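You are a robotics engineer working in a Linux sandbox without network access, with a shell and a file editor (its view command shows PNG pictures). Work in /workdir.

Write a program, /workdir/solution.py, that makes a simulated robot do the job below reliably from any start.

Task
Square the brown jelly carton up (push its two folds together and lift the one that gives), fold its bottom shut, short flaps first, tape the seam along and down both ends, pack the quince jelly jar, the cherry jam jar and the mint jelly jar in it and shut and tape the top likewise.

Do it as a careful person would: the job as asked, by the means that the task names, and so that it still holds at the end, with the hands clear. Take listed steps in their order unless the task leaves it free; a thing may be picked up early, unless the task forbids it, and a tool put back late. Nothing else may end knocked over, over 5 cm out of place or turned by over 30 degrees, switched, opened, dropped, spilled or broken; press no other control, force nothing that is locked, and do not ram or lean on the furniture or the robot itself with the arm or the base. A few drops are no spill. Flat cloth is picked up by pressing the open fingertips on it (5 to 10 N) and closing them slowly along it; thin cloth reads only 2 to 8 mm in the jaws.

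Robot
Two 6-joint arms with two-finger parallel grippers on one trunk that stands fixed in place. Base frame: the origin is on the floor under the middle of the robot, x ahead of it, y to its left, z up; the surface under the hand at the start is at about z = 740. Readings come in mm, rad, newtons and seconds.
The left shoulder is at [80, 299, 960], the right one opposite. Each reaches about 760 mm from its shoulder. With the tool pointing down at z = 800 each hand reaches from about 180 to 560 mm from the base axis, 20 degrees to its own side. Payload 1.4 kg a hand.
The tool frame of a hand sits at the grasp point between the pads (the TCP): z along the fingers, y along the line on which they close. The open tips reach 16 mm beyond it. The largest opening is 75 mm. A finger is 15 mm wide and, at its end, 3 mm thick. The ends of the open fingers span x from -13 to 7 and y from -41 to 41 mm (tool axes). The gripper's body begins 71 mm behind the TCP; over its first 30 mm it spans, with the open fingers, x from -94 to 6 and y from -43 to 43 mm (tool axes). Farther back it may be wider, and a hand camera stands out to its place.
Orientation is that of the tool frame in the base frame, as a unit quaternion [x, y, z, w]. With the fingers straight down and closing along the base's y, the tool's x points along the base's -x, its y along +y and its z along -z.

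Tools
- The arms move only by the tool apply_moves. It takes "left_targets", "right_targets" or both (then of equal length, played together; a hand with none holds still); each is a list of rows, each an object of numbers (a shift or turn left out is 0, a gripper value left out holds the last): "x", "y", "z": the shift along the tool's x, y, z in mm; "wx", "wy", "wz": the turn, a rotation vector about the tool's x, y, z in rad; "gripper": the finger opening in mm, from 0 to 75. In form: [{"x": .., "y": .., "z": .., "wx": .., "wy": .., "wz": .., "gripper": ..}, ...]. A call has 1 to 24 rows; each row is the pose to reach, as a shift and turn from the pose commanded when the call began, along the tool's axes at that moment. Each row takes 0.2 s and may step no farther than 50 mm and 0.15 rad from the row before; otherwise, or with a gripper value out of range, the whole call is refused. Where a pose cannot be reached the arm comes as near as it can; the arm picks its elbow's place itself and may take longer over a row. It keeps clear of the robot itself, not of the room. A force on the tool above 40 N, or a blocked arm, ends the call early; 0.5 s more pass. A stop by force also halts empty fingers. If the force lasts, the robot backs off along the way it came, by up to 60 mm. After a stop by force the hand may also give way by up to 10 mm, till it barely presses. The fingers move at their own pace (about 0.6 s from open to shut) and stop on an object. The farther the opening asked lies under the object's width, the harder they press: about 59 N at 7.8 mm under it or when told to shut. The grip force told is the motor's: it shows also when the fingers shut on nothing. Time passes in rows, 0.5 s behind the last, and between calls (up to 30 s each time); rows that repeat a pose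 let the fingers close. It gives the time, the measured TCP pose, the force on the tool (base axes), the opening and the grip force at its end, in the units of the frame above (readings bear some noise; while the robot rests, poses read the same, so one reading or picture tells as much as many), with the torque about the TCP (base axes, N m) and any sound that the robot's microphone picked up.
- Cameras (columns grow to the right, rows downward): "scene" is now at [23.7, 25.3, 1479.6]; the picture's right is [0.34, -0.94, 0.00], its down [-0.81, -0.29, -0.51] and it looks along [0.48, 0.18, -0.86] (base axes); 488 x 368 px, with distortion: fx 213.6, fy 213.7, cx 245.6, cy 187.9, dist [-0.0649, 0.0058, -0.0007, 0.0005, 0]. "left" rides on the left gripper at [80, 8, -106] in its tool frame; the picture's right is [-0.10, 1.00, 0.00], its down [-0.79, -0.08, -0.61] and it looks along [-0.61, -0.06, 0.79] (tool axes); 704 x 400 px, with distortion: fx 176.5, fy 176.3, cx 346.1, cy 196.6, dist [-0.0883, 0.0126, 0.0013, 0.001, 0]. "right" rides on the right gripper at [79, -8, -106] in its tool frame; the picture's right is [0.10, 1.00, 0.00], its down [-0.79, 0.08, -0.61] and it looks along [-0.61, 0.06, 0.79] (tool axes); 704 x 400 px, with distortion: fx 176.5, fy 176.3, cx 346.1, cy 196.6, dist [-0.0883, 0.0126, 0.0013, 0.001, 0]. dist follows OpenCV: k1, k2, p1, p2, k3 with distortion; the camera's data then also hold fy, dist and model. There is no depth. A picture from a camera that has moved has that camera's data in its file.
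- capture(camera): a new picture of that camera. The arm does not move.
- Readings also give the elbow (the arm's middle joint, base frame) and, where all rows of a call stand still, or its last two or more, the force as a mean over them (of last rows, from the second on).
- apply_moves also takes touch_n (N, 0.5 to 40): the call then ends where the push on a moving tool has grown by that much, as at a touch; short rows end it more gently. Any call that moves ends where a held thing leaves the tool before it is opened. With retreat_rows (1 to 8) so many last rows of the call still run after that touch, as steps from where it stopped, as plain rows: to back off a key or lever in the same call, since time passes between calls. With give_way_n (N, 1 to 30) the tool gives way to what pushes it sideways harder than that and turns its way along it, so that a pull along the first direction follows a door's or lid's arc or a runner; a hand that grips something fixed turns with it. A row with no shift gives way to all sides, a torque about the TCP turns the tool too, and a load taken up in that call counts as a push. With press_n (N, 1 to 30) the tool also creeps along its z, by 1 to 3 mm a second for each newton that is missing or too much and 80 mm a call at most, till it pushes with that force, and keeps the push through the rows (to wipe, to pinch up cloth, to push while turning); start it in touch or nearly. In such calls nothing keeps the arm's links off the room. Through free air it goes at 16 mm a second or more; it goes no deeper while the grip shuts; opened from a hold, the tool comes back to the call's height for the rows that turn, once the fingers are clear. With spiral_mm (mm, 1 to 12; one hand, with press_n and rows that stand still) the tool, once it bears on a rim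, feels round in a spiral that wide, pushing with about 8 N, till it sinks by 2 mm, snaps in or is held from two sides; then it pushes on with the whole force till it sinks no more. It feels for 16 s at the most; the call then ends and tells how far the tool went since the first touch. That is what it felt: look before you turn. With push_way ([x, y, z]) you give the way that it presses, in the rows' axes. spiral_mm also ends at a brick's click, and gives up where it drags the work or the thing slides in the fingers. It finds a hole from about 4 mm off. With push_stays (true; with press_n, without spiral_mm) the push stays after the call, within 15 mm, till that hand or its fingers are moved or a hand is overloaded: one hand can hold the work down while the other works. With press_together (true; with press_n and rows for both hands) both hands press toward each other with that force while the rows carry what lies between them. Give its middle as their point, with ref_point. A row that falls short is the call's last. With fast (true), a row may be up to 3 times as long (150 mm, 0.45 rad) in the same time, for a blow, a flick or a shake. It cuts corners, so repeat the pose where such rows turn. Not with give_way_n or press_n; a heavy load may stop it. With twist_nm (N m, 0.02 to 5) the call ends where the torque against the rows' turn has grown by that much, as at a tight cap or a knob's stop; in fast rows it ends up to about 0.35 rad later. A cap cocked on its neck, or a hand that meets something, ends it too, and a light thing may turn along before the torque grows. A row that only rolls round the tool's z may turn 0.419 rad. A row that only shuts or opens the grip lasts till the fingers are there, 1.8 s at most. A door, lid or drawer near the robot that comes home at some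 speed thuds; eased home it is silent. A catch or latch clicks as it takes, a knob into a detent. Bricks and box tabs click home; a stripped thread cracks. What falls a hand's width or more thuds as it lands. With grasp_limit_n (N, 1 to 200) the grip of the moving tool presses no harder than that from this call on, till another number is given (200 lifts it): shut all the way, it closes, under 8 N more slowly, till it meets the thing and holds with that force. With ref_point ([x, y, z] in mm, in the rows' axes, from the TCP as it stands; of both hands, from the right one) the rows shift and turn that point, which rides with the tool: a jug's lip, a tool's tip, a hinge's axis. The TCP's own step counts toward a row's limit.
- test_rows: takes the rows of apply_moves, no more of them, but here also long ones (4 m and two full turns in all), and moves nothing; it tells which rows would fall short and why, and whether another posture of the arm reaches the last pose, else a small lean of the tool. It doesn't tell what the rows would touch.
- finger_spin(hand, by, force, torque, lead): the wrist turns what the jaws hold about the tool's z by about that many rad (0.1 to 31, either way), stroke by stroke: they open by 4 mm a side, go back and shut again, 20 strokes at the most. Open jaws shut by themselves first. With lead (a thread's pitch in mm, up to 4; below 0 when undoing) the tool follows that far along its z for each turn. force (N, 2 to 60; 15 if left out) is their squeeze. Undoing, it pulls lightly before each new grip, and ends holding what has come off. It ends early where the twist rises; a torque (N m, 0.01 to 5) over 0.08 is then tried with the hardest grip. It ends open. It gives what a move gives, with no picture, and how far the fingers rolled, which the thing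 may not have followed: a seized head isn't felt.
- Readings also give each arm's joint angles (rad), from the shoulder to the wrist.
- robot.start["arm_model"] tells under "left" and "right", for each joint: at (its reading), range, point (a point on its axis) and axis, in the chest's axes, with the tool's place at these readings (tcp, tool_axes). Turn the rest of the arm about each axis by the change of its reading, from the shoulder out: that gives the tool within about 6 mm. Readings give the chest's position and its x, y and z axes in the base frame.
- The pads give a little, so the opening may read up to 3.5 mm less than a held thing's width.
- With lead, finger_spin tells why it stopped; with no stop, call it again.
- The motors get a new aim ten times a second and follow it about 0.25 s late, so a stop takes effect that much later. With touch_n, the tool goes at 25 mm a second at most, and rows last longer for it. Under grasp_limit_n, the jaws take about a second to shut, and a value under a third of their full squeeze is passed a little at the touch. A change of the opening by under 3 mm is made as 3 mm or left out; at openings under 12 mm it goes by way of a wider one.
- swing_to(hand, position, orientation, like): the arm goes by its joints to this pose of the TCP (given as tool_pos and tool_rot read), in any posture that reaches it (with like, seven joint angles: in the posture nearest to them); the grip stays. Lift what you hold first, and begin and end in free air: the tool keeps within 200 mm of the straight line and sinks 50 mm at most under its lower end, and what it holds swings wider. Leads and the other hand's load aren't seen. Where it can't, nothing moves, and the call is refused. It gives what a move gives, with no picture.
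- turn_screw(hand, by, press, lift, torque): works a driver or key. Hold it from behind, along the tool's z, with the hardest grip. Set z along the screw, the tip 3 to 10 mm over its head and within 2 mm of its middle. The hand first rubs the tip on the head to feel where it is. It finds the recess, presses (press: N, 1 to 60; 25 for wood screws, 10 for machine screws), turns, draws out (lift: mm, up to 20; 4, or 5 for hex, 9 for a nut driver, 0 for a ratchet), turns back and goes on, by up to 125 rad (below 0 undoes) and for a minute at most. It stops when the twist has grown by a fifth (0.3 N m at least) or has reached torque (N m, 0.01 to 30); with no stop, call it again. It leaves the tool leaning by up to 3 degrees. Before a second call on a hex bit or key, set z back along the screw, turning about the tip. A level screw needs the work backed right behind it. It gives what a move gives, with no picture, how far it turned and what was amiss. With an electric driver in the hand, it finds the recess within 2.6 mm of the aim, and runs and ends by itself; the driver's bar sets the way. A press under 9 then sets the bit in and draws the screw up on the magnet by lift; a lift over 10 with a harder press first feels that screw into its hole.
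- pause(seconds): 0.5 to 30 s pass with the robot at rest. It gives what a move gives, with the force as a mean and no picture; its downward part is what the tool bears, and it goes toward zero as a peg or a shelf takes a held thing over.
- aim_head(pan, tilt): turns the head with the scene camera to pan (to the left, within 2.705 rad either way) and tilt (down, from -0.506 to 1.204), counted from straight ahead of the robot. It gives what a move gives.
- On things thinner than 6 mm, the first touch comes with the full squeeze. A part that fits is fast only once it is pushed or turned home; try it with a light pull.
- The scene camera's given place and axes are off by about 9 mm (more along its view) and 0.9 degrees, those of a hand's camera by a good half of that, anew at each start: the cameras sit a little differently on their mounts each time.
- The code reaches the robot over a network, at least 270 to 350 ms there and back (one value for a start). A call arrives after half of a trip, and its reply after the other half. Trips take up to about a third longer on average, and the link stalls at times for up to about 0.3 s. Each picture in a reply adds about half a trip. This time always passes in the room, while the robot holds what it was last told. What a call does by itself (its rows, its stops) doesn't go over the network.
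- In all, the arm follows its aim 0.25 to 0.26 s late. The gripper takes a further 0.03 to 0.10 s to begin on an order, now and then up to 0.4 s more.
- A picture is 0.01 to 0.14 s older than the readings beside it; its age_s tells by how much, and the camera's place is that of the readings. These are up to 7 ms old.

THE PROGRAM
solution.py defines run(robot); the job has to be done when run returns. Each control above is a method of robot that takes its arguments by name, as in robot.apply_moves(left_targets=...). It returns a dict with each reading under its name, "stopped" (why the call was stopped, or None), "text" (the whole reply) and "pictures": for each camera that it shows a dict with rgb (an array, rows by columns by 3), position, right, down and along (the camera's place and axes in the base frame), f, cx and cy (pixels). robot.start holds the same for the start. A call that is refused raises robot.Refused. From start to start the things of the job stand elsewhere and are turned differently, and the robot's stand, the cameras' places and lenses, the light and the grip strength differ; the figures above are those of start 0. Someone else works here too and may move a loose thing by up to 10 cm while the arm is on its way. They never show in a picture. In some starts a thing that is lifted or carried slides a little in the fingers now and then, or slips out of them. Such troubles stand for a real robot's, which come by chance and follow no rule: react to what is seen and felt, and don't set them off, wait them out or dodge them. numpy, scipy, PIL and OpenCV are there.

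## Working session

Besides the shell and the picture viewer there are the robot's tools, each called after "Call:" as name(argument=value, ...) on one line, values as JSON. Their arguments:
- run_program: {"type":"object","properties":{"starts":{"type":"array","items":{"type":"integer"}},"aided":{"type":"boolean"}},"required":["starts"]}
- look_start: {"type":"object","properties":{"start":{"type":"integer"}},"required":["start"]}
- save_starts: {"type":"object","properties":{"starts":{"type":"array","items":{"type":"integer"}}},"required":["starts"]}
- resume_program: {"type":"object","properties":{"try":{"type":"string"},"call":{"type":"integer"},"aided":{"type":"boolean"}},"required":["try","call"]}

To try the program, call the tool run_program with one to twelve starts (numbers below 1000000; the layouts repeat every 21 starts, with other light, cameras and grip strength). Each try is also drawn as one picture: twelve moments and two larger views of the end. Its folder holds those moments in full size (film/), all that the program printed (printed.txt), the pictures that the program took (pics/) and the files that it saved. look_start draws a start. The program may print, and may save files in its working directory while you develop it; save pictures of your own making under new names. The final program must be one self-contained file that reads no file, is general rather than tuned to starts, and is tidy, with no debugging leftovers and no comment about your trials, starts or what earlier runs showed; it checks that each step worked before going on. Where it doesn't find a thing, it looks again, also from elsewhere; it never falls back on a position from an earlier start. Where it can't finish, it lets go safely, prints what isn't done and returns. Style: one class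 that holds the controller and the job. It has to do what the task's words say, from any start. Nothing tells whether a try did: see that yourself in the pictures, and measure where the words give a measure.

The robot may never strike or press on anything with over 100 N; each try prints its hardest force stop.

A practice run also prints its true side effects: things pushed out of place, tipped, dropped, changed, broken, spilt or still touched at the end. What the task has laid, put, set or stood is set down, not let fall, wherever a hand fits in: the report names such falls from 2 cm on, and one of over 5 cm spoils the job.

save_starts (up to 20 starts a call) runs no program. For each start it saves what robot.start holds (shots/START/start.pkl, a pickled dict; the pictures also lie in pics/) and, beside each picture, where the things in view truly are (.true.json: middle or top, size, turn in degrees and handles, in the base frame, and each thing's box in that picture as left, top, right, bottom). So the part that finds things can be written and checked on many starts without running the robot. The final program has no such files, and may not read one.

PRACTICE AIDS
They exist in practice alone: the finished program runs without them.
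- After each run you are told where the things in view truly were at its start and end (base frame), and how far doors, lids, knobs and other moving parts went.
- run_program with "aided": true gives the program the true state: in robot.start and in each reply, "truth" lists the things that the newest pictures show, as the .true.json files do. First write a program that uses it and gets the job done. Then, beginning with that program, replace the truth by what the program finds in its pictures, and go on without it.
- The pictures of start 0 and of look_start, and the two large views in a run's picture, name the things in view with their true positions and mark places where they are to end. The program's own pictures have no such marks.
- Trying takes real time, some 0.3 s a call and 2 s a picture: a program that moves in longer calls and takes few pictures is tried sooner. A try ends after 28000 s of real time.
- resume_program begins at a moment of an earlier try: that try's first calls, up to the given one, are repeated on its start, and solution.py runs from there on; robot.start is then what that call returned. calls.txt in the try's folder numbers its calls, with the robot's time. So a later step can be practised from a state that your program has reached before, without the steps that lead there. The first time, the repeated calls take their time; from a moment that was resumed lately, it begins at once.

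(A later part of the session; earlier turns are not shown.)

```bash
cd /workdir; cat src/d_job.py
```

```text
# ---------------------------------------------------------------- the job

PARK = {hand: Way(vec(280, 430 * SIDE[hand], 1000), leaning(EX, 0)) for hand in HANDS}
HEAD_POLE = vec(*[(0, 0, z, 50) for z in range(900, 1500, 60)])
LEVERS = vec(450, 400, 350, 250, 200, 150)      # mm / rad, to compare the lengths of moves
FRICTION = vec(0.4, 0.5, 0.5, 0.2, 0.07, 0.07)  # N m, of the joints
GRID = plan_view(vec(500, 0), 800, 10, TABLE)
REACH = np.min([norm((GRID - FOOT[hand])[..., :2]) for hand in HANDS], 0)
TAPING_GRIP = gun_grip(-50, 20, True)
# Each jar's place along and across the carton and the fingers' lean. One end stays free for its flap to dip into.
SLOTS = {'quince': (76, -23, 10), 'cherry': (46, 24, 4), 'mint': (-4, -18, 0)}
AJAR, SQUARE = 33, 78       # the walls' angle from which the jaws fit round a fold, and from which it counts as square
# The walls' angle, the push on the two folds, and the lifting fingertip's place up its wall and off it.
POP = [(6, 10), (6, 22), (8, 22), (10, 21), (15, 17), (22, 12), (32, 9), (45, 6, 148, 3), (55, 4, 145, 4), (70, 3, 140, 5),
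       (80, 3, 139, 5), (90, 3, 138, 5)]
# Angle and push on the left and on the right short flap. They are bent well past level, as they spring back.
FOLD = [(a, push, a, push) for a, push in ((0, 0), (10, 2), (20, 4), (35, 5), (50, 5), (70, 5), (90, 5))]
CREASE = {'stilted': [(a, 3.5, a, 3.5) for a in (110, 125, 140, 150)],
          'upright': [(98, 6, 100, 5)] + [(98, 12, a, 5) for a in (105, 120, 135, 148)]}
# The roller's place along the seam and above the carton, the gun's tilt, and its push along the seam and down.
RUN_UP = [(-150, -60, -8, 0, 0), (-140, -60, -8, 0, 0), (-132, -60, -8, 0, 0)]
FIRST_END = [(-125, -60, -8, 1, 0), (-125, -60, -8, 5, 0), (-125, -8, -8, 5, 0), (-125, -6, -8, 0, 0),
             (-128, 18, -6, 0, 0), (-102, 18, 0, 0, 0), (-102, 13, 0, 0, 1), (-102, 13, 0, 0, 5), (-48, 13, 5, 0, 5)]
SEAM = [(-20, 13, 12, 0, 5), (10, 13, 22, 0, 5), (50, 13, 35, 0, 5), (85, 13, 46, 0, 5), (106, 13, 52, 0, 5),
        (107, 13, 52, 0, 0), (110, 17, 54, 0, 0)]
OVER_EDGE = [(133, 15, 54, 0, 0), (133, -14, 54, 0, 0), (125, -14, 54, -1, 0)]
LAST_END = [(125, -14, 54, -5, 0), (125, -62, 54, -5, 0), (125, -62, 46, -5, 0), (125, -62, 40, -5, 0)]


class CartonPacker:
    """Controls the arms and does the job. A step that goes wrong raises RuntimeError and is begun again."""

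    def __init__(self, robot):
        self.robot, self.reading = robot, robot.start
        self.random = np.random.default_rng(0)
        self.estimate, self.covariance = np.zeros(len(SPREAD)), np.diag(SPREAD ** 2)
        self.mounts = {'scene': (NONE, np.eye(3))}
        for hand in HANDS:
            view, (p, R) = make_view(robot.start['pictures'][hand]), chain(hand, self.joints(hand))[:2]
            self.mounts[hand] = (view.eye - p) @ R, R.T @ view.axes
        self.held = dict.fromkeys(HANDS)
        self.command, self.goal, self.bias, self.in_step = {}, {}, {}, {}
        self.rest()
        self.stance, self.guesses, self.pictures = 'lying', [], {}
        self.floor = JAR_TOP + 15
        self.site = self.table = self.free = self.hidden = self.gun = self.gun_home = self.gun_stand = None
        self.jars, self.packed, self.tries, self.snapped = {}, [], 0, False

    # ------------------------------------------------------------ moving

    def joints(self, hand):
        return np.delete(self.reading[hand + '_joint angles'], 2).astype(float)

    def opening(self, hand):
        return self.reading[hand + '_grip_width']

    def errors(self, hand):
        return self.estimate[PARTS[hand]]

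    def loads(self, hand):
        return self.held[hand].loads if self.held[hand] else []

    def balls(self, hand, q, opening):
        held = self.held[hand].balls if self.held[hand] else ()
        return arm_balls(true_chain(hand, self.errors(hand), q, self.loads(hand)), opening, held)

    def solve(self, hand, p, R, forces=()):
        return true_solve(hand, self.errors(hand), p, R, [*self.loads(hand), *forces])

    def rest(self, hands=HANDS):
        """Takes the measured poses for the commanded ones, as the robot does when it stops."""
        for hand in hands:
            self.command[hand], self.bias[hand], self.in_step[hand] = self.joints(hand), np.zeros(6), False
            self.goal[hand] = Way(*true_chain(hand, self.errors(hand), self.joints(hand), self.loads(hand))[:2])

    def aim(self, hand, q, forces=()):
        """The command under which the soft joints come to these angles."""
        lag = torques(hand, q, [*self.loads(hand), *forces]) / STIFFNESS
        return np.clip(q - lag + self.bias[hand], LOWER + 0.01, UPPER - 0.01)

    def play(self, tracks, **options):
        """Runs through each hand's list of joint commands and openings."""
        rows, last = {hand: [] for hand in tracks}, dict(self.command)
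        for points in zip(*tracks.values()):
            count = max(row_count(hand, last[hand], q) for hand, (q, _) in zip(tracks, points))
            for hand, (q, grip) in zip(tracks, points):
                rows[hand] += [(angles, grip) for angles in np.linspace(last[hand], q, count + 1)[1:]]
                last[hand] = q
        for first in range(0, max(map(len, rows.values())), 20):
            targets = {}
            for hand in rows:
                p0, R0 = chain(hand, self.command[hand])[:2]
                targets[hand + '_targets'] = listed = []
                for self.command[hand], grip in rows[hand][first:first + 20]:
                    p, R = chain(hand, self.command[hand])[:2]
                    row = dict(zip(('x', 'y', 'z', 'wx', 'wy', 'wz'), np.r_[(p - p0) @ R0, rotvec(R0.T @ R)].tolist()))
                    listed.append(row if grip is None else dict(row, gripper=float(grip)))
            self.reading, self.pictures = self.robot.apply_moves(**targets, **options), {}
            self.snapped |= 'snap' in self.reading['text']
            if self.reading['stopped'] or 'out of reach' in self.reading['text']:
                self.rest(HANDS if self.reading['stopped'] else rows)
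                raise RuntimeError(self.reading['stopped'] or 'a pose was out of reach')

    def move(self, *stages, step=36, swing=0.12, **options):
        """Moves in straight lines through stages, each of which gives a way for the same hands."""
        tracks, last = {hand: [] for hand in stages[0]}, self.goal
        for stage in stages:
            count = max(max(norm(way.p - last[hand].p) / step, angle_between(way.R, last[hand].R) / swing,
                            (norm(way.force) - norm(last[hand].force)) / 2.5, 1) for hand, way in stage.items())
            for share, hand in product(np.linspace(0, 1, int(np.ceil(count)) + 1)[1:], stage):
                p, R, forces = between(last[hand], stage[hand], share)
                q, margin = self.solve(hand, p, R, forces)
                if margin < -0.1:
                    raise RuntimeError('a pose is out of reach')
                tracks[hand].append((self.aim(hand, q, forces), stage[hand].grip))
            last = stage
        self.goal.update(last)
        self.play(tracks, **options)

    def follow(self, hand, *ways, **options):
        self.move(*[{hand: way} for way in ways], **options)

    def wait(self, seconds):
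        self.reading = self.robot.pause(seconds=seconds)

    def settle(self, hand):
        """Takes out most of the lag that friction has left."""
        self.bias[hand] += 0.7 * (self.solve(hand, *self.goal[hand][:2])[0] - self.joints(hand))
        self.follow(hand, self.goal[hand])

    def felt(self, hand, point=TIP):
        """Where a point of the hand is, given the force on it that the joints' lag shows."""
        q, loads = self.joints(hand), self.loads(hand)
        torque = STIFFNESS * (q - self.command[hand]) - torques(hand, q, loads)
        slopes = np.array([torques(hand, q, [(point, axis)]) / FRICTION for axis in np.eye(3)])
        force = np.linalg.lstsq(slopes.T, torque / FRICTION, rcond=None)[0]
        p, R = true_chain(hand, self.errors(hand), q, [*loads, (point, force)])[:2]
        return p + R @ point

    # ------------------------------------------------------------ finding a free path

    def things(self, skip=None):
        """Balls that cover the loose things on the table."""
        balls = {name: jar_balls(at) for name, at in self.jars.items()} | ({'gun': gun_balls(*self.gun)} if self.gun else {})
        return np.concatenate([HEAD_POLE] + [balls[name] for name in balls if skip not in (name, 'all')])

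    def clearance(self, hand, q, opening, skip=None):
        """The least distance from the arm at these joint angles to anything else."""
        centres, radii = self.balls(hand, q, opening)
        other = np.column_stack(self.balls(OTHER[hand], self.joints(OTHER[hand]), self.opening(OTHER[hand])))
        x, y, z = np.moveaxis(centres, -1, 0)
        gaps = [z - self.floor, ball_distance(self.things(skip), centres), ball_distance(other, centres) - 10]
        if skip not in ('carton', 'all'):
            gaps.append(panel_distance(self.panels(), centres))
        gaps.append(np.maximum(560 - np.abs(y), 0 if self.table is None else self.on_map(self.table, centres)))
        gaps = np.min(gaps, 0) - radii
        base = np.hypot(np.maximum(x - 130, 0), np.maximum(z - 900, 0)) - radii
        own = norm(centres[..., :-8, None, :] - centres[..., None, -3:, :]) - radii[:-8, None] - radii[-3:]
        return np.min([gaps.min(-1), base[..., :-4].min(-1), own.min((-1, -2))], 0)

    def room(self, hand, options, skip=None):
        """For each list of ways, how far it keeps from things and, at 100 mm a rad, from the joints' limits."""
        q, margin = self.solve(hand, *(np.array([[way[k] for way in ways] for ways in options]) for k in (0, 1)))
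        room = 100 * margin.min(1)
        if (room > 0).any():
            clearance = self.clearance(hand, q[room > 0], options[0][0].grip, skip).min(1)
            room[room > 0] = np.minimum(room[room > 0], 2 * clearance + 10)
        return room

    def route(self, hand, start, end, opening):
        """Joint angles to pass through from start to end: the shortest free path among nodes scattered near both."""
        ends = np.array([start, end])
        p, R = chain(hand, ends)[:2]
        near = np.minimum(self.clearance(hand, ends, opening), 15) - 3
        nodes = [ends, [solve(hand, *PARK[hand][:2])[0]]]
        for up, back, out in product((0, 60, 130), (0, 70), (0, 120)):
            nodes.append(solve(hand, p + up * UP - back * R[..., 2] + out * SIDE[hand] * EY, R)[0])
        nodes = np.concatenate(nodes)
        swung = np.c_[nodes[np.arange(len(nodes)) % 2 ^ 1, 0], nodes[:, 1:]]
        nodes = np.r_[nodes, swung, np.tile(nodes, (4, 1)) + self.random.normal(0, 0.25, (4 * len(nodes), 6))]

        def free(q):
            away = norm(((q[:, None] - ends) * LEVERS))
            return self.clearance(hand, q, opening) > np.minimum((near + 0.1 * away).min(1), 15)

        usable = free(nodes) & (nodes > LOWER + 0.05).all(1) & (nodes < UPPER - 0.05).all(1) & (nodes[:, 2] > 0.45)
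        nodes = np.r_[ends, nodes[2:][usable[2:]]]
        lengths, checked = norm((nodes[:, None] - nodes) * LEVERS) + 60, set()
        for _ in range(1500):
            before, path = dijkstra(lengths, indices=0, return_predecessors=True)[1], [1]
            while path[0] > 0:
                path.insert(0, before[path[0]])
            if path[0] < 0:
                break
            for a, b in set(zip(path, path[1:])) - checked:
                if not free(np.linspace(nodes[a], nodes[b], int(lengths[a, b] / 20))).all():
                    lengths[a, b] = lengths[b, a] = np.inf
                    break
                checked.add((a, b))
            else:
                return nodes[path[1:]]
        raise RuntimeError('there is no free path')

    def travel(self, hand, way):
        """Goes through free air to a way."""
        start = self.solve(hand, *self.goal[hand][:2])[0]
        end, margin = self.solve(hand, way.p, way.R)
        if margin < -0.1:
            raise RuntimeError('a pose is out of reach')
        nodes = self.route(hand, start, end, max(self.opening(hand), way.grip or 0))
        self.goal[hand], self.bias[hand] = way, np.zeros(6)
        self.play({hand: [(self.aim(hand, q), way.grip) for q in nodes]})

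    def park(self, *hands):
        """Takes the hands out of the way, and there renews a commanded pose that a stop has left uncertain."""
        for hand in hands or HANDS:
            if norm(self.goal[hand].p - PARK[hand].p) > 1:
                self.travel(hand, PARK[hand])
            if not self.in_step[hand]:
                p, R = chain(hand, self.command[hand])[:2]
                self.reading = self.robot.swing_to(hand=hand, position=p.tolist(),
                                                   orientation=Rotation.from_matrix(R).as_quat().tolist())
                self.in_step[hand] = True

    # ------------------------------------------------------------ holding things

    def pick(self, hand, way, squeeze, width, balls, weight, balance):
        """Goes to a grip, closes on a thing of the given width and lifts it."""
        self.follow(hand, backed(way, 0, 52), step=15)
        self.settle(hand)
        self.follow(hand, way, step=11)
        self.follow(hand, *[way._replace(grip=0)] * 2, grasp_limit_n=squeeze)
        if abs(self.opening(hand) - width) > 5:
            raise RuntimeError('the grip missed')
        self.held[hand] = SimpleNamespace(origin=way, balls=np.c_[(balls[:, :3] - way.p) @ way.R, balls[:, 3]],
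                                          loads=[((balance - way.p) @ way.R, -weight * UP)])
        self.follow(hand, backed(way._replace(grip=None), 35), step=15)

    def release(self, hand, way):
        """Lets the held thing down the last bit of the way and opens."""
        self.follow(hand, backed(way._replace(grip=None), 14), step=15)
        self.held[hand].loads = []
        self.follow(hand, way._replace(grip=None), step=6)
        self.follow(hand, way, way, grasp_limit_n=200)
        self.held[hand] = None

    def put(self, hand, way):
        self.travel(hand, backed(way._replace(grip=None), 35))
        self.release(hand, way)
        self.follow(hand, backed(way, 25, 65))

    def withdraw(self):
        """Puts back what is held, and takes the hands off whatever they touch."""
        for hand in HANDS:
            if self.opening(hand) < 10:
                self.held[hand] = None
        self.move(raised(self.goal, 0))
        for hand in sorted(HANDS, key=lambda hand: self.held[hand] is not None):
            if self.held[hand]:
                self.put(hand, self.held[hand].origin)
            elif self.clearance(hand, self.joints(hand), self.opening(hand)) < 10:
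                way = self.goal[hand]._replace(grip=min(75, self.opening(hand) + 15))
                self.follow(hand, way, backed(way, 10, 50), step=20, grasp_limit_n=200)
        self.park()

    # ------------------------------------------------------------ looking

    def look(self, name):
        """A camera's view; a new picture is taken if the robot has moved since the last."""
        if name not in self.pictures:
            if name != 'scene':
                self.wait(0.5)
            self.pictures[name] = view = make_view(self.robot.capture(camera=name)['pictures'][name])
            view.name, view.told = name, (view.eye, view.axes)
            view.arms = {hand: (self.joints(hand), self.opening(hand)) for hand in HANDS}
            if name != 'scene':
                view.q, view.loads = self.joints(name), self.loads(name)
        return self.placed(self.pictures[name])

    def placed(self, view):
        """The view with its camera, and the parts of the robot that may be in its way, as now calibrated."""
        view.mount = self.mounts[view.name]
        place_camera(view, self.estimate)
        balls = np.concatenate([np.column_stack(self.balls(hand, *view.arms[hand]))[:8 if hand == view.name else None]
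                                for hand in HANDS])
        view.balls = balls[:, :3], balls[:, 3]
        return view

    def viewpoints(self, hand, target, count, direction=None):
        """Well spread ways from which the hand's camera sees the target, in an order that keeps the moves short."""
        q = self.random.uniform((-0.6, -0.3, 0.7, -1.35, 0.3, -1.85), (1.3, 1.1, 2.4, 1.35, 2.8, 1.85), (60000, 6))
        p, R = true_chain(hand, self.errors(hand), q)[:2]
        eye = p + R @ self.mounts[hand][0]
        rays = unit(target - eye)
        good = (dot(rays, R[..., 2]) > cos(22 if direction is None else 50)) & (eye[:, 2] > 920) & (norm(target - eye) < 480)
        if direction is not None:
            good &= (np.abs(dot(rays, R[..., 0]) + 0.1) < 0.25) & (rays @ direction > 0.45)
        good &= (p[:, 2] > 880) & (SIDE[hand] * p[:, 1] > -120)
        good[good] = self.clearance(hand, q[good], 75) > 25
        if not good.any():
            raise RuntimeError('there is no place to look from')
        q, p, R, chosen = q[good], p[good], R[good], [0]
        while len(chosen) < count:
            chosen.append(norm(q[:, None] - q[chosen]).min(1).argmax())
        last = self.joints(hand)
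        while chosen:
            k = chosen.pop(norm((q[chosen] - last) * LEVERS).argmin())
            last = q[k]
            yield Way(p[k], R[k], 75)

    def views(self, target):
        """Views from the parked robot, and after them, for as long as more are asked for, from elsewhere."""
        self.park()
        for name in ('scene', *HANDS):
            yield self.look(name)
        for hand in HANDS:
            for way in self.viewpoints(hand, level(target, TABLE) + 120 * SIDE[hand] * EY, 3):
                self.travel(hand, way)
                yield self.look(hand)
            yield self.look('scene')
            self.park(hand)

    @property
    def carton(self):
        return self.estimate[CARTON]

    def panels(self):
        return carton_panels(self.stance, self.carton)

    def carton_frame(self):
        """The carton's middle, and the level directions along and across it."""
        return carton_middle(self.stance, self.carton), heading(self.carton[2]), heading(self.carton[2] + 90)

    def expect(self, stance, state):
        """Believes the carton to be in a new state. The old one stays a guess until it has been seen."""
        self.guesses.append((self.stance, self.carton))
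        self.stance, self.estimate[CARTON] = stance, state

    def fit(self, view, stance, state):
        estimate, spread = self.estimate.copy(), np.zeros(len(SPREAD))
        estimate[CARTON], spread[CARTON] = state, np.r_[15, 15, 5, 5, np.full(8, 3)]
        if stance == 'lying' and state[WALL_ANGLE] < 5:
            estimate[CARTON[WALL_ANGLE]], spread[CARTON[WALL_ANGLE:]] = FLAT, 0
        estimate, _, share = refine(self.placed(view), stance, estimate, np.diag(spread ** 2))
        return share, stance, estimate[CARTON]

    def measure(self, view):
        """The best fit of the carton to a view, looked for farther off if it isn't where it is thought to be."""
        fits = [self.fit(view, self.stance, self.carton)]
        if fits[0][0] < 0.75:
            blob, turns = carton_blob(self.placed(view)), np.arange(-90, 90, 10)[:, None] * (np.arange(12) == 2)
            for stance, state in [(self.stance, self.carton), *self.guesses]:
                laid = max((overlay(view, blob, stance, state + by) for by in turns), key=lambda found: found[0])[1]
                fits += [self.fit(view, stance, guess) for guess in (state, laid)]
        return max(fits, key=lambda fit: fit[0])

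    def locate(self):
        """Measures the carton with the scene camera; failing that, with the hands parked and from elsewhere."""
        share, stance, state = self.measure(self.look('scene'))
        views = self.views(self.carton)
        while share < 0.6:
            view = next(views, None)
            if view is None:
                raise RuntimeError('the carton is not to be seen')
            share, stance, state = self.measure(view)
        self.stance, self.estimate[CARTON], self.guesses = stance, state, []

    def confirm(self):
        """Makes sure that the carton has stayed put while the hands came."""
        share, _, state = self.measure(self.look('scene'))
        if share > 0.65 and (norm(state[:2] - self.carton[:2]) > 8 or abs(state[2] - self.carton[2]) > 4):
            self.estimate[CARTON] = state
            raise RuntimeError('the carton has moved')

    def find_flat_carton(self):
        """Finds the flat carton, and by its slots which way round it lies."""
        self.park()
        self.reading, self.pictures = self.robot.aim_head(pan=0, tilt=1.0), {}
        self.estimate[CARTON] = np.r_[450, 0, -90, FLAT, np.zeros(8)]
        self.locate()
        view, turned = self.look('scene'), self.carton + 180 * (np.arange(12) == 2)
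        if slot_depth(view, turned) > slot_depth(view, self.carton):
            self.estimate[CARTON] = turned
            self.locate()

    def calibrate(self):
        """Finds the errors of arms and cameras from many views of the flat carton."""
        for hand in HANDS:
            self.locate()
            views = [self.look('scene')]
            for way in self.viewpoints(hand, carton_middle('lying', self.carton), 7):
                self.travel(hand, way)
                views.append(self.look(hand))
            self.park(hand)
            self.confirm()
            self.mounts[hand] = camera_mount(views[1:])
            before, covariance, fitting = self.estimate, self.covariance.copy(), 0
            covariance[CARTON] = covariance[:, CARTON] = 0
            covariance[CARTON[:3], CARTON[:3]] = vec(20, 20, 6) ** 2
            for view in views:
                *update, share = refine(self.placed(view), 'lying', self.estimate, covariance)
                if share > 0.55:
                    (self.estimate, covariance), fitting = update, fitting + 1
            if fitting < 6:
                self.estimate = before
                raise RuntimeError('the views of the carton disagree')
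            self.covariance = covariance
            self.follow(hand, PARK[hand])

    def on_map(self, image, points):
        cells = np.clip(np.round((points - GRID[0, 0]) / 10).astype(int), 0, len(GRID) - 1)
        return image[cells[..., 0], cells[..., 1]]

    def survey(self):
        """Maps the table, finds the things on it, and chooses places for the work and for the gun."""
        views = self.views(self.carton)
        bare = np.any([bare_table(next(views), GRID) for _ in range(3)], 0) & (GRID[..., 0] > 180)
        bare = cv2.morphologyEx(bare.astype(np.uint8), cv2.MORPH_OPEN, np.ones((5, 5), np.uint8))
        covered = panel_distance(self.panels(), GRID) < 30
        labels = cv2.connectedComponents(bare | covered)[1]
        bare = (bare > 0) & (labels == self.on_map(labels, level(self.carton, TABLE)))
        if not bare.any():
            raise RuntimeError('the table is not to be seen')
        hull = cv2.fillConvexPoly(np.zeros(bare.shape, np.uint8), cv2.convexHull(np.argwhere(bare)[:, ::-1]), 1)
        self.table = 10 * cv2.distanceTransform(hull, cv2.DIST_L2, 5)
        self.find_jars()
        self.find_gun()
        covered |= ball_distance(self.things(), GRID + 25 * UP) < 40
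        self.free = 10 * cv2.distanceTransform(hull & (bare | covered), cv2.DIST_L2, 5)
        self.hidden = ~in_sight(self.look('scene'), GRID + 72 * UP)
        sites = GRID[self.table >= min(125, self.table.max())]
        self.site = sites[norm(sites - vec(390, 0, TABLE)).argmin()] - vec(390, 0, TABLE)
        self.floor, self.gun_home = TABLE, self.gun

    def find_jars(self):
        """Finds the jars that aren't packed; tells them apart at first by colour, later by where they last were."""
        names, finds = [name for name in SLOTS if name not in self.packed], []

        def known(group):
            return any(norm(group[0].at - at) < 25 for at in self.jars.values())

        for count, view in enumerate(self.views(vec(450, 0)) if names else ()):
            finds += [jar for jar in find_jars(view, vec(480, 0), 650) if jar.slant < 2.3
                      and self.on_map(self.table, jar.at) > 15 and panel_distance(self.panels(), jar.at - 30 * UP) > 24]
            groups, left = [], sorted(finds, key=lambda jar: jar.slant)
            while left:
                groups.append([jar for jar in left if norm(jar.at - left[0].at) < 35])
                left = [jar for jar in left if norm(jar.at - left[0].at) >= 35]
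            groups = [group for group in groups if known(group) or count >= 2 and len(group) > 1]
            groups = sorted(groups, key=lambda group: -known(group) - sum(jar.score for jar in group))[:len(names)]
            if len(groups) == len(names):
                break
        else:
            if names:
                raise RuntimeError('a jar is not to be seen')
            return
        places = np.array([group[0].at for group in groups])
        if self.jars:
            costs = norm(np.array([self.jars[name] for name in names])[:, None] - places)
        else:
            green, orange = np.array([np.median([(jar.green, jar.orange) for jar in group], 0) for group in groups]).T
            costs = np.array([-orange, 0 * orange, -1e4 * green])
        self.jars = dict(zip(names, places[linear_sum_assignment(costs)[1]]))
        self.park()

    def find_gun(self):
        for view in self.views(vec(500, -300)):
            guns = find_gun(view, vec(550, -250), 600)
            if guns:
                gun = max(guns, key=lambda gun: gun.score)
                self.gun = gun.at, gun.axes
                return self.park()
        raise RuntimeError('the tape gun is not to be seen')

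    def take_stock(self):
        """Finds everything again, and clears away jars that stand in the way."""
        self.park()
        self.locate()
        self.find_jars()
        self.find_gun()
        self.clear_jars()
```

```bash
cd /workdir; cat src/a_geometry.py; cat dev/hook.py
```

```text
"""Square up a flat carton, shut and tape its bottom, pack three jars in it, shut and tape its top.

Lengths are in mm, forces in N; joint angles are in rad and all other angles in degrees. The arms are soft, so
forces are made by commanding beyond the contact. Arms and cameras are calibrated on the carton's outline.
"""
from collections import namedtuple
from itertools import product
from types import SimpleNamespace

import cv2
import numpy as np
from scipy.optimize import least_squares, linear_sum_assignment
from scipy.sparse.csgraph import dijkstra
from scipy.spatial.transform import Rotation

EX, EY, UP = np.eye(3)
NONE = np.zeros(3)
TABLE = 740.0
HANDS = ('left', 'right')
SIDE = {'left': 1, 'right': -1}
OTHER = {'left': 'right', 'right': 'left'}


# ---------------------------------------------------------------- geometry

def vec(*parts):
    return np.array(parts, float)


def dot(a, b):
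    return (a * b).sum(-1)


def norm(v):
    return np.sqrt(dot(v, v))


def unit(v):
    return v / np.maximum(norm(v), 1e-9)[..., None]


def cross(a, b):
    return a[..., [1, 2, 0]] * b[..., [2, 0, 1]] - a[..., [2, 0, 1]] * b[..., [1, 2, 0]]


def sin(deg):
    return np.sin(np.radians(deg))


def cos(deg):
    return np.cos(np.radians(deg))


def wrap(deg, period=360):
    return (deg + period / 2) % period - period / 2


def heading(deg):
    return np.stack([cos(deg), sin(deg), 0 * deg], -1)


def bearing(v):
    return np.degrees(np.arctan2(v[..., 1], v[..., 0]))


def level(p, z):
    """The point at height z above or below p."""
    return vec(p[0], p[1], z)


def lean(toward, deg):
    """A downward direction that leans toward a level one."""
    return toward * sin(deg) - UP * cos(deg)


def rodrigues(rad):
    return Rotation.from_rotvec(rad).as_matrix()


def turn(axis, deg):
    return rodrigues(axis * np.radians(deg))


def rotvec(R):
    return Rotation.from_matrix(R).as_rotvec()


def frame(z, y):
    """Tool axes with the fingers along z, closing as nearly along y as can be."""
    y = unit(y - z * dot(y, z))
    return np.column_stack([cross(y, z), y, z])


def angle_between(R, S):
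    return np.arccos(np.clip(((R * S).sum((-1, -2)) - 1) / 2, -1, 1))


def carried(R, local):
    return (R @ local[..., None])[..., 0]


# ---------------------------------------------------------------- arms

LOWER = vec(-2.583, -1.536, 0.035, -1.536, 0.035, -2.059)
UPPER = vec(3.019, 2.059, 3.054, 1.536, 3.107, 2.059)
UPPER_ARM, FOREARM, CRANK, WRIST = 264.0, np.hypot(245, 60), np.arctan2(60, 245), 74.0
STIFFNESS = vec(80, 80, 80, 10, 10, 10)                     # N m / rad, of the motors
GIVE = np.radians([0.06, 0.05, 0.045, 0.2, 0.3, 0.15])      # rad / N m, unseen by the motors
PLAY = np.radians([0, 0, 0, 0.15, 0.15, 0.15])
LINK_MASS = (1.4, 1.0, 0.45, 0.4, 0.7)
FOOT = {hand: vec(60, 300 * SIDE[hand], 900) for hand in HANDS}
TIP = vec(0, 0, 15)

# A pose of the TCP, the opening, and the force that the hand is to exert at a point given in its own axes.
Way = namedtuple('Way', 'p R grip force point', defaults=(None, NONE, TIP))


def chain(hand, q):
    """TCP, tool axes, and a point on and the direction of each joint's axis."""
    s = SIDE[hand]
    out = heading(np.degrees(-s * q[..., 0]))
    across = cross(UP, out)

    def along(pitch):
        return np.sin(pitch)[..., None] * out + np.cos(pitch)[..., None] * UP

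    shoulder = FOOT[hand] + 60.1 * UP + 20 * out
    elbow = shoulder + UPPER_ARM * along(q[..., 1])
    knuckle = elbow + FOREARM * along(q[..., 1] + q[..., 2] - CRANK)
    link = along(q[..., 1:4].sum(-1))
    wrist = knuckle + WRIST * link
    yaw, roll = s * (q[..., 4:5] - np.pi / 2), -s * q[..., 5:6]
    z = link * np.cos(yaw) + across * np.sin(yaw)
    x0 = cross(across, link)
    x = x0 * np.cos(roll) + cross(z, x0) * np.sin(roll)
    points = np.stack([FOOT[hand] + 0 * out, shoulder, elbow, knuckle, wrist, wrist], -2)
    axes = np.stack([0 * out - s * UP, across, across, across, -s * x0, -s * z], -2)
    return wrist + 166.2 * z + 44.2 * x, np.stack([x, cross(z, x), z], -1), points, axes


def solve(hand, p, R):
    """Joint angles for a TCP pose, and their least margin to a limit (negative when out of reach)."""
    s, x, z = SIDE[hand], R[..., 0], R[..., 2]
    wrist = p - 166.2 * z - 44.2 * x - FOOT[hand] - 60.1 * UP
    out = heading(bearing(wrist))
    across = cross(UP, out)
    pitch = np.arctan2(dot(z, out), z[..., 2]) % (2 * np.pi)
    a, b = dot(wrist, out) - 20 - WRIST * np.sin(pitch), wrist[..., 2] - WRIST * np.cos(pitch)
    bend = np.arccos(np.clip((a * a + b * b - UPPER_ARM ** 2 - FOREARM ** 2) / (2 * UPPER_ARM * FOREARM), -1, 1))
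    lift = np.arctan2(a, b) - np.arctan2(FOREARM * np.sin(bend), UPPER_ARM + FOREARM * np.cos(bend))
    x0 = np.cos(pitch)[..., None] * out - np.sin(pitch)[..., None] * UP
    q = np.stack([-s * np.radians(bearing(wrist)), lift, bend + CRANK, pitch - lift - bend - CRANK,
                  np.pi / 2 + s * np.arcsin(np.clip(dot(z, across), -1, 1)),
                  -s * np.arctan2(dot(x, cross(z, x0)), dot(x, x0))], -1)
    stretch = (UPPER_ARM + FOREARM - np.hypot(a, b)) / 100
    return q, np.minimum(np.minimum(q - LOWER, UPPER - q).min(-1), np.where(stretch < 0, stretch, bend))


def torques(hand, q, loads, own_weight=False):
    """Joint torques of forces on the hand, given as (point in tool axes, force)."""
    p, R, points, axes = chain(hand, q)
    pulls = [(6, p + carried(R, point), force) for point, force in loads]
    if own_weight:
        middles = [(points[..., k, :] + points[..., k + 1, :]) / 2 for k in range(1, 5)]
        middles.append(points[..., 5, :] + 70 * R[..., 2])
        pulls += [(k + 2, at, -9.81 * mass * UP) for k, (at, mass) in enumerate(zip(middles, LINK_MASS))]
    return sum((np.arange(6) < n) * dot(axes, cross(at[..., None, :] - points, force[..., None, :]))
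               for n, at, force in pulls) / 1000


def sag(hand, q, loads):
    torque = torques(hand, q, loads, own_weight=True)
    return GIVE * torque + PLAY * np.tanh(torque / 0.05)


def true_chain(hand, errors, q, loads=()):
    """Like chain, for the real arm: errors holds its joint offsets and its foot's shift and turn."""
    p, R, points, axes = chain(hand, q + errors[:6] + sag(hand, q, loads))
    tilt, foot = rodrigues(errors[9:12]), FOOT[hand]
    shift = foot + errors[6:9]
    return (p - foot) @ tilt.T + shift, tilt @ R, (points - foot) @ tilt.T + shift, axes @ tilt.T


def true_solve(hand, errors, p, R, loads=()):
    """The joint readings at which the real arm has this pose, and their margin."""
    tilt, foot = rodrigues(errors[9:12]), FOOT[hand]
    q, margin = solve(hand, (p - foot - errors[6:9]) @ tilt + foot, tilt.T @ R)
    read = q - errors[:6] - sag(hand, q, loads)
    return read, np.minimum(np.minimum(read - LOWER, UPPER - read).min(-1), margin + 0.05 * (margin > 0))


def arm_balls(links, opening, held=()):
    """Centres and radii of balls that cover the hand, what it holds and the arm."""
    p, R, points, _ = links
    gap = opening / 2
    local = [(-3, s * gap, 7, 10) for s in (1, -1)] + [(-13, s * gap, -16, 20) for s in (1, -1)]
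    local += [(-28, s * gap * 0.6, -44, 34) for s in (1, -1)] + [(-12, s * (gap * 0.8 + 6), -62, 22) for s in (1, -1)]
    local += [(-44, 0, -88, 60), (-44, 0, -130, 45), (40, 0, -104, 16), (80, 0, -106, 24), *held]
    local = np.array(local, float)
    joints = [(4, 4, 0, 50), (3, 3, 0, 55), (2, 3, 0.66, 50), (2, 3, 0.33, 55), (2, 2, 0, 65), (1, 2, 0.66, 50),
              (1, 2, 0.33, 50), (1, 1, 0, 60)]
    limbs = np.stack([(1 - k) * points[..., a, :] + k * points[..., b, :] for a, b, k, _ in joints], -2)
    centres = np.concatenate([p[..., None, :] + carried(R[..., None, :, :], local[:, :3]), limbs], -2)
    return centres, np.r_[local[:, 3], [joint[3] for joint in joints]]


# ---------------------------------------------------------------- the carton

HALF_LENGTH, HALF_WIDTH = 111.5, 76.5       # to the walls' middles
LONG_HINGE, SHORT_HINGE, FLAP = 50.5, 46.75, 76.0
# Its own axes (along the long walls, toward the upper flaps, across) in each stance, and its middle's height.
STANCES = {'lying': (np.eye(3), None), 'stilted': (turn(EX, 90), TABLE + 126.3),
           'upright': (turn(EX, 90), TABLE + 52.2), 'on end': (turn(EY, 90), TABLE + 113)}
# Its state: x, y, heading, angle between the walls, four lower and four upper flaps (long, short, long, short).
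WALL_ANGLE, LOWER_FLAPS, UPPER_FLAPS = 3, slice(4, 8), slice(8, 12)
FLAT, TOP_LAYER = 2, [2, 3, 6, 7, 10, 11]   # the walls' angle, and the panels that show, while it lies flat


def carton_middle(stance, state):
    return level(state, STANCES[stance][1] or TABLE + 3.8 + 75 * sin(state[WALL_ANGLE]))


def carton_panels(stance, state):
    """Four walls, four lower and four upper flaps, each as a corner and two edges of its middle surface."""
    slant = vec(cos(state[WALL_ANGLE]), 0, sin(state[WALL_ANGLE]))
    edges = np.array([220 * EX, 150 * slant, -220 * EX, -150 * slant])
    corners = np.cumsum(edges, 0) - edges - 110 * EX - 75 * slant
    run, hinge = unit(edges), np.tile([LONG_HINGE, SHORT_HINGE], 2)[:, None] * EY
    inward = cross(run, EY)
    panels = [np.stack([corners - 1.5 * inward - hinge, edges, 2 * hinge], 1)]
    for s, angle in ((-1, state[LOWER_FLAPS, None]), (1, state[UPPER_FLAPS, None])):
        way, outer = s * EY * cos(angle) + inward * sin(angle), s * EY * sin(angle) - inward * cos(angle)
        root = corners + s * hinge + 3 * run + 1.5 * (outer - s * EY * sin(angle))
        panels.append(np.stack([root, edges - 6 * run, FLAP * way], 1))
    panels = np.concatenate(panels) @ (turn(UP, state[2]) @ STANCES[stance][0]).T
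    panels[:, 0] += carton_middle(stance, state)
    return panels


def sheared(state, angle):
    """A lying carton's state if its walls are turned to this angle and the lowest stays put."""
    shift = 75 * (cos(angle) - cos(state[WALL_ANGLE])) * heading(state[2])
    return np.r_[state[:3] + shift, angle, state[4:]]


def panel_corners(panels):
    return panels[:, None, 0] + vec([0, 0], [1, 0], [1, 1], [0, 1]) @ panels[:, 1:]


def hits(panels, eye, rays):
    """How far along each ray, in its own lengths, each panel lies."""
    corner, a, b = panels.transpose(1, 0, 2)
    normal = cross(a, b)
    with np.errstate(all='ignore'):
        t = dot(corner - eye, normal) / (rays @ normal.T)
        u, v = ((dot(eye - corner, e) + t * (rays @ e.T)) / dot(e, e) for e in (a, b))
    return np.where((t > 0) & (u >= 0) & (u <= 1) & (v >= 0) & (v <= 1), t, np.inf)


def panel_distance(panels, points):
    offset = points[..., None, :] - panels[:, 0]
    for edge in (panels[:, 1], panels[:, 2]):
        offset = offset - np.clip(dot(offset, edge) / dot(edge, edge), 0, 1)[..., None] * edge
    return norm(offset).min(-1)


# Points round every panel: its number, the place on it, and the outward direction, both in its two edges.
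RIM = np.array([(k, *place, *outward) for k in range(12) for side in (0, 1)
                for count, flip in ((15 if k % 2 else 22, 1), (9, -1)) for t in (np.arange(count) + 0.5) / count
                for place, outward in [((t, side)[::flip], (0, 2 * side - 1)[::flip])]])


# ---------------------------------------------------------------- jars and tape gun

JAR_TOP, LID_RADIUS, JAR_WEIGHT = TABLE + 72, 25.5, 2.5
# The gun's own axes: x from the handle to the head, y toward the roll, z along the roll's axle.
GUN_HEIGHT, GUN_WEIGHT = TABLE + 29, 4.7
HANDLE, HUB, ROLLER, GUN_BALANCE = vec(-90, -17.5, 0), vec(35, 9, 24), vec(141.5, -50.5, 0), vec(14, 3, 0)
GUN_BALLS = vec(*[(35 + 26 * cos(a), 9 + 26 * sin(a), 0, 30) for a in range(0, 360, 60)], (100, -25, 0, 30),
                (135, -45, 0, 28), (-25, 8, 0, 28), *[(x, -17.5, 0, 20) for x in (-50, -80, -110, -138)])


def lying_axes(yaw, side=1):
    """Axes of the gun as it lies on either side."""
    return turn(UP, yaw) * [1, side, side]


import pickle, glob, os, traceback, time, json
import sys, types
sys.modules['waymod'] = types.ModuleType('waymod'); sys.modules['waymod'].Way = Way; Way.__module__ = 'waymod'
np.set_printoptions(precision=1, suppress=True, linewidth=200)
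START = int(os.getcwd().split('start')[-1].split('_')[0]) if 'start' in os.getcwd() else -1


class Rec:
    def __init__(s, robot):
        s._r = robot; s.start = robot.start; s.Refused = robot.Refused; s._f = open('calls.pkl', 'wb'); s.n = 0; s.truth = robot.start.get('truth', [])
        s._dump('start', {}, robot.start)
    def _dump(s, name, kw, r):
        pickle.dump((name, kw, r), s._f); s._f.flush()
    def __getattr__(s, name):
        def f(**kw):
            try: r = getattr(s._r, name)(**kw)
            except s.Refused as e:
                LOG('REFUSED', name, str(e)[:300]); raise
            s.n += 1; s._dump(name, kw, r)
            if 'truth' in r: s.truth = r['truth']
            extra = [l for l in r['text'].split('\n') if not l.startswith(('left_', 'right_', 'chest', 'head', 'clock', 'stops so far')) and 'joints allow' not in l and l.strip() and l.replace('rip', '').strip(', ') != 'heard:']
            if name != 'capture' and (extra or r.get('stopped')): LOG('   !! #%d' % s.n, name, str(r.get('stopped'))[:200], [e[:220] for e in extra])
            return r
        return f


LOGF = None; SEEN = {}
def LOG(*a): print(*a, file=LOGF, flush=True)


def true_state(things, psi_hint=None):
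    T = {t['name'].replace('brown jelly carton ', ''): t for t in things}
    a = [T[k]['now'] if k != 'back wall' else 180 - T[k]['now'] for k in ('left wall', 'right wall', 'back wall') if k in T]
    deg = a[0] if a else 90; e = vec(cos(deg), 0, sin(deg)); mid = {'front': -75 * e, 'right': 110 * EX, 'back': 75 * e, 'left': -110 * EX}; A = []; B = []; fl = []
    for k, m in mid.items():
        h = 50.5 if k in ('front', 'back') else 46.75
        if k + ' wall' in T: A.append(m * 1.015); B.append(T[k + ' wall']['centre'])
        for e2, sg in (('bottom', -1), ('top', 1)):
            n = '%s %s flap' % (k, e2)
            if n in T: A.append(m + sg * h * EY); B.append(T[n]['pivot']); fl.append('%s%s=%d' % (k[0], e2[0], T[n]['now']))
    if 'brown jelly carton' in T: A.append(mid['front']); B.append(T['brown jelly carton']['centre'])
    if len(A) < 3: return None
    A = np.array(A); B = np.array(B, float); R = Rotation.align_vectors(B - B.mean(0), A - A.mean(0))[0].as_matrix(); o = B.mean(0) - R @ A.mean(0)
    psi = bearing(R[:, 0]) if abs(R[2, 0]) < .9 else bearing(R[:, 1]) - 90
    if psi_hint is not None: psi = psi_hint + wrap(psi - psi_hint, 180)
    return o, psi, deg, np.degrees(np.arccos(np.abs(R[2]).max())), ' '.join(f for f in fl if not f.endswith('=0'))


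def logging(f):
    def g(*a):
        r = f(*a); LOG('  ' + f.__name__, r); return r
    return g


taped, hub_shift = logging(taped), logging(hub_shift)


class Dev(CartonPacker):
    snapped = False
    verbose = False
    def tr(self):
        t = true_state(self.robot.truth, self.carton[2])
        return 'true %s %.1f open %.0f tilt %.0f %s' % t if t else ''
    def tthings(self):
        return ' '.join('%s%s%s' % (t['name'].split()[0][:4], np.array(t['centre']).astype(int), ('t%d' % t['tilt'] if t.get('tilt') else '') + ('y%d' % t['yaw'] if 'gun' in t['name'] else '')) for t in self.robot.truth if 'jar' in t['name'] or 'gun' in t['name'])
    def once(self, text, key, value):
        old = SEEN.get(key); SEEN[key] = value
        if old is None or len(old) != len(value) or len(value) and np.abs(old - value).max() > 3: LOG('  #%d' % self.robot.n, text)
    def measure(self, view):
        f = super().measure(view)
        self.once('measure %s %.2f %s %s | %s' % (view.name, f[0], f[1], f[2][:4], self.tr()), 'm', np.r_[f[2][:4], 25 * f[0]]); return f
    def pop_open(self):
        fit = self.fit
        def logged(*a):
            f = fit(*a); LOG('  fit %.2f' % f[0], f[2][:4]); return f
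        self.fit = logged
        try: super().pop_open()
        finally: del self.fit
    def check_packed(self, *a):
        LOG('  packed', super().check_packed(*a), self.tthings())
    def read_flaps(self, *a):
        f = super().read_flaps(*a); LOG('  flaps', f, self.tr()); return f
    def find_jars(self):
        super().find_jars(); self.once('jars ' + ' '.join('%s%s' % (k[:4], v[:2]) for k, v in self.jars.items()) + ' | ' + self.tthings(), 'j', np.ravel(list(self.jars.values())))
    def find_gun(self):
        super().find_gun(); self.once('gun %s %.0f %.0f | %s' % (self.gun[0].round(-0), bearing(self.gun[1][:, 0]), self.gun[1][2, 2], self.tthings().split('] ')[-1]), 'g', self.gun[0])
    def pick(self, hand, way, *a):
        LOG('  #%d pick' % self.robot.n, hand, way.p, 'z', way.R[:, 2].round(2).tolist(), '|', self.tthings())
        super().pick(hand, way, *a); LOG('    width', self.opening(hand))
    def release(self, hand, way):
        LOG('  #%d release' % self.robot.n, hand, way.p, 'width', self.opening(hand)); super().release(hand, way)
    def route(self, hand, start, end, opening):
        t = time.process_time(); r = super().route(hand, start, end, opening)
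        if len(r) > 2 or time.process_time() - t > 1: LOG('  route', hand, len(r), '%.1fs' % (time.process_time() - t), chain(hand, end)[0])
        return r
    def aim(self, hand, q, forces=()):
        m = np.minimum(q - LOWER, UPPER - q)
        if m.min() < self.worst[0]: self.worst = (m.min(), hand, m.argmin(), chain(hand, q)[0])
        return super().aim(hand, q, forces)
    def play(self, tracks, **o):
        if self.worst[0] < 0: LOG('  LIMIT %.2f' % self.worst[0], *self.worst[1:])
        self.worst = (9,)
        super().play(tracks, **o)
        if self.verbose: LOG('    #%d' % self.robot.n, *['%s %s lag %s' % (h[0], self.goal[h].p.round(), (self.felt(h) - self.goal[h].p - self.goal[h].R @ TIP).round()) for h in tracks], self.tr())
    def withdraw(self):
        try: super().withdraw()
        except Exception as e:
            LOG('WITHDRAW FAILED', e); raise
    def survey(self):
        super().survey(); LOG('  site', self.site)
        cv2.imwrite('map.png', np.dstack([np.minimum(self.table, 255), np.minimum(self.free * 2, 255), 255 * (self.table > 0)]).astype(np.uint8)[::-1, ::-1])
    def work(self, first=0, last=99):
        self.worst = (9,); self.first = first; self.last = last; self.index = first - 1
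        super().work()
    def steps(self):
        return super().steps()[self.first:self.last]
    def attempt(self, step, *a):
        self.index += 1
        pickle.dump(({k: v for k, v in self.__dict__.items() if k != 'robot'}, self.robot.n), open('state_%02d.pkl' % self.index, 'wb'))
        LOG('== %d %s call %d t=%.0f cpu=%.0f' % (self.index, CartonPacker.steps(self)[self.index][0], self.robot.n, self.reading['clock'], time.process_time()))
        self.verbose = self.index in VERBOSE
        return super().attempt(self.logged(step), *a)
    def logged(self, step):
        def f(*a):
            try: step(*a)
            except Exception as e:
                LOG('TROUBLE #%d' % self.robot.n, str(e)[:200], ['%s:%d' % (f.name, f.lineno) for f in traceback.extract_tb(sys.exc_info()[2])][1:]); raise
        return f


def run(robot):
    global LOGF
    LOGF = open('log.txt', 'w')
    job = Dev(Rec(robot)) if not RESUME else Dev.__new__(Dev)
    first = 0
    if RESUME:
        job.robot = Rec(robot); first = RESUME[-1]
        state, job.robot.n = pickle.load(open(glob.glob('/workdir/runs/%s*start%d/state_%02d.pkl' % (RESUME[0], START, RESUME[1]))[0], 'rb'))
        job.__dict__.update(state)
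    try:
        job.work(first, LAST)
    except Exception:
        LOG(traceback.format_exc()); raise
    job.index += 1
    pickle.dump(({k: v for k, v in job.__dict__.items() if k != 'robot'}, job.robot.n), open('state_%02d.pkl' % job.index, 'wb'))
    LOG('== END call %d t=%.0f' % (job.robot.n, job.reading['clock']))
```

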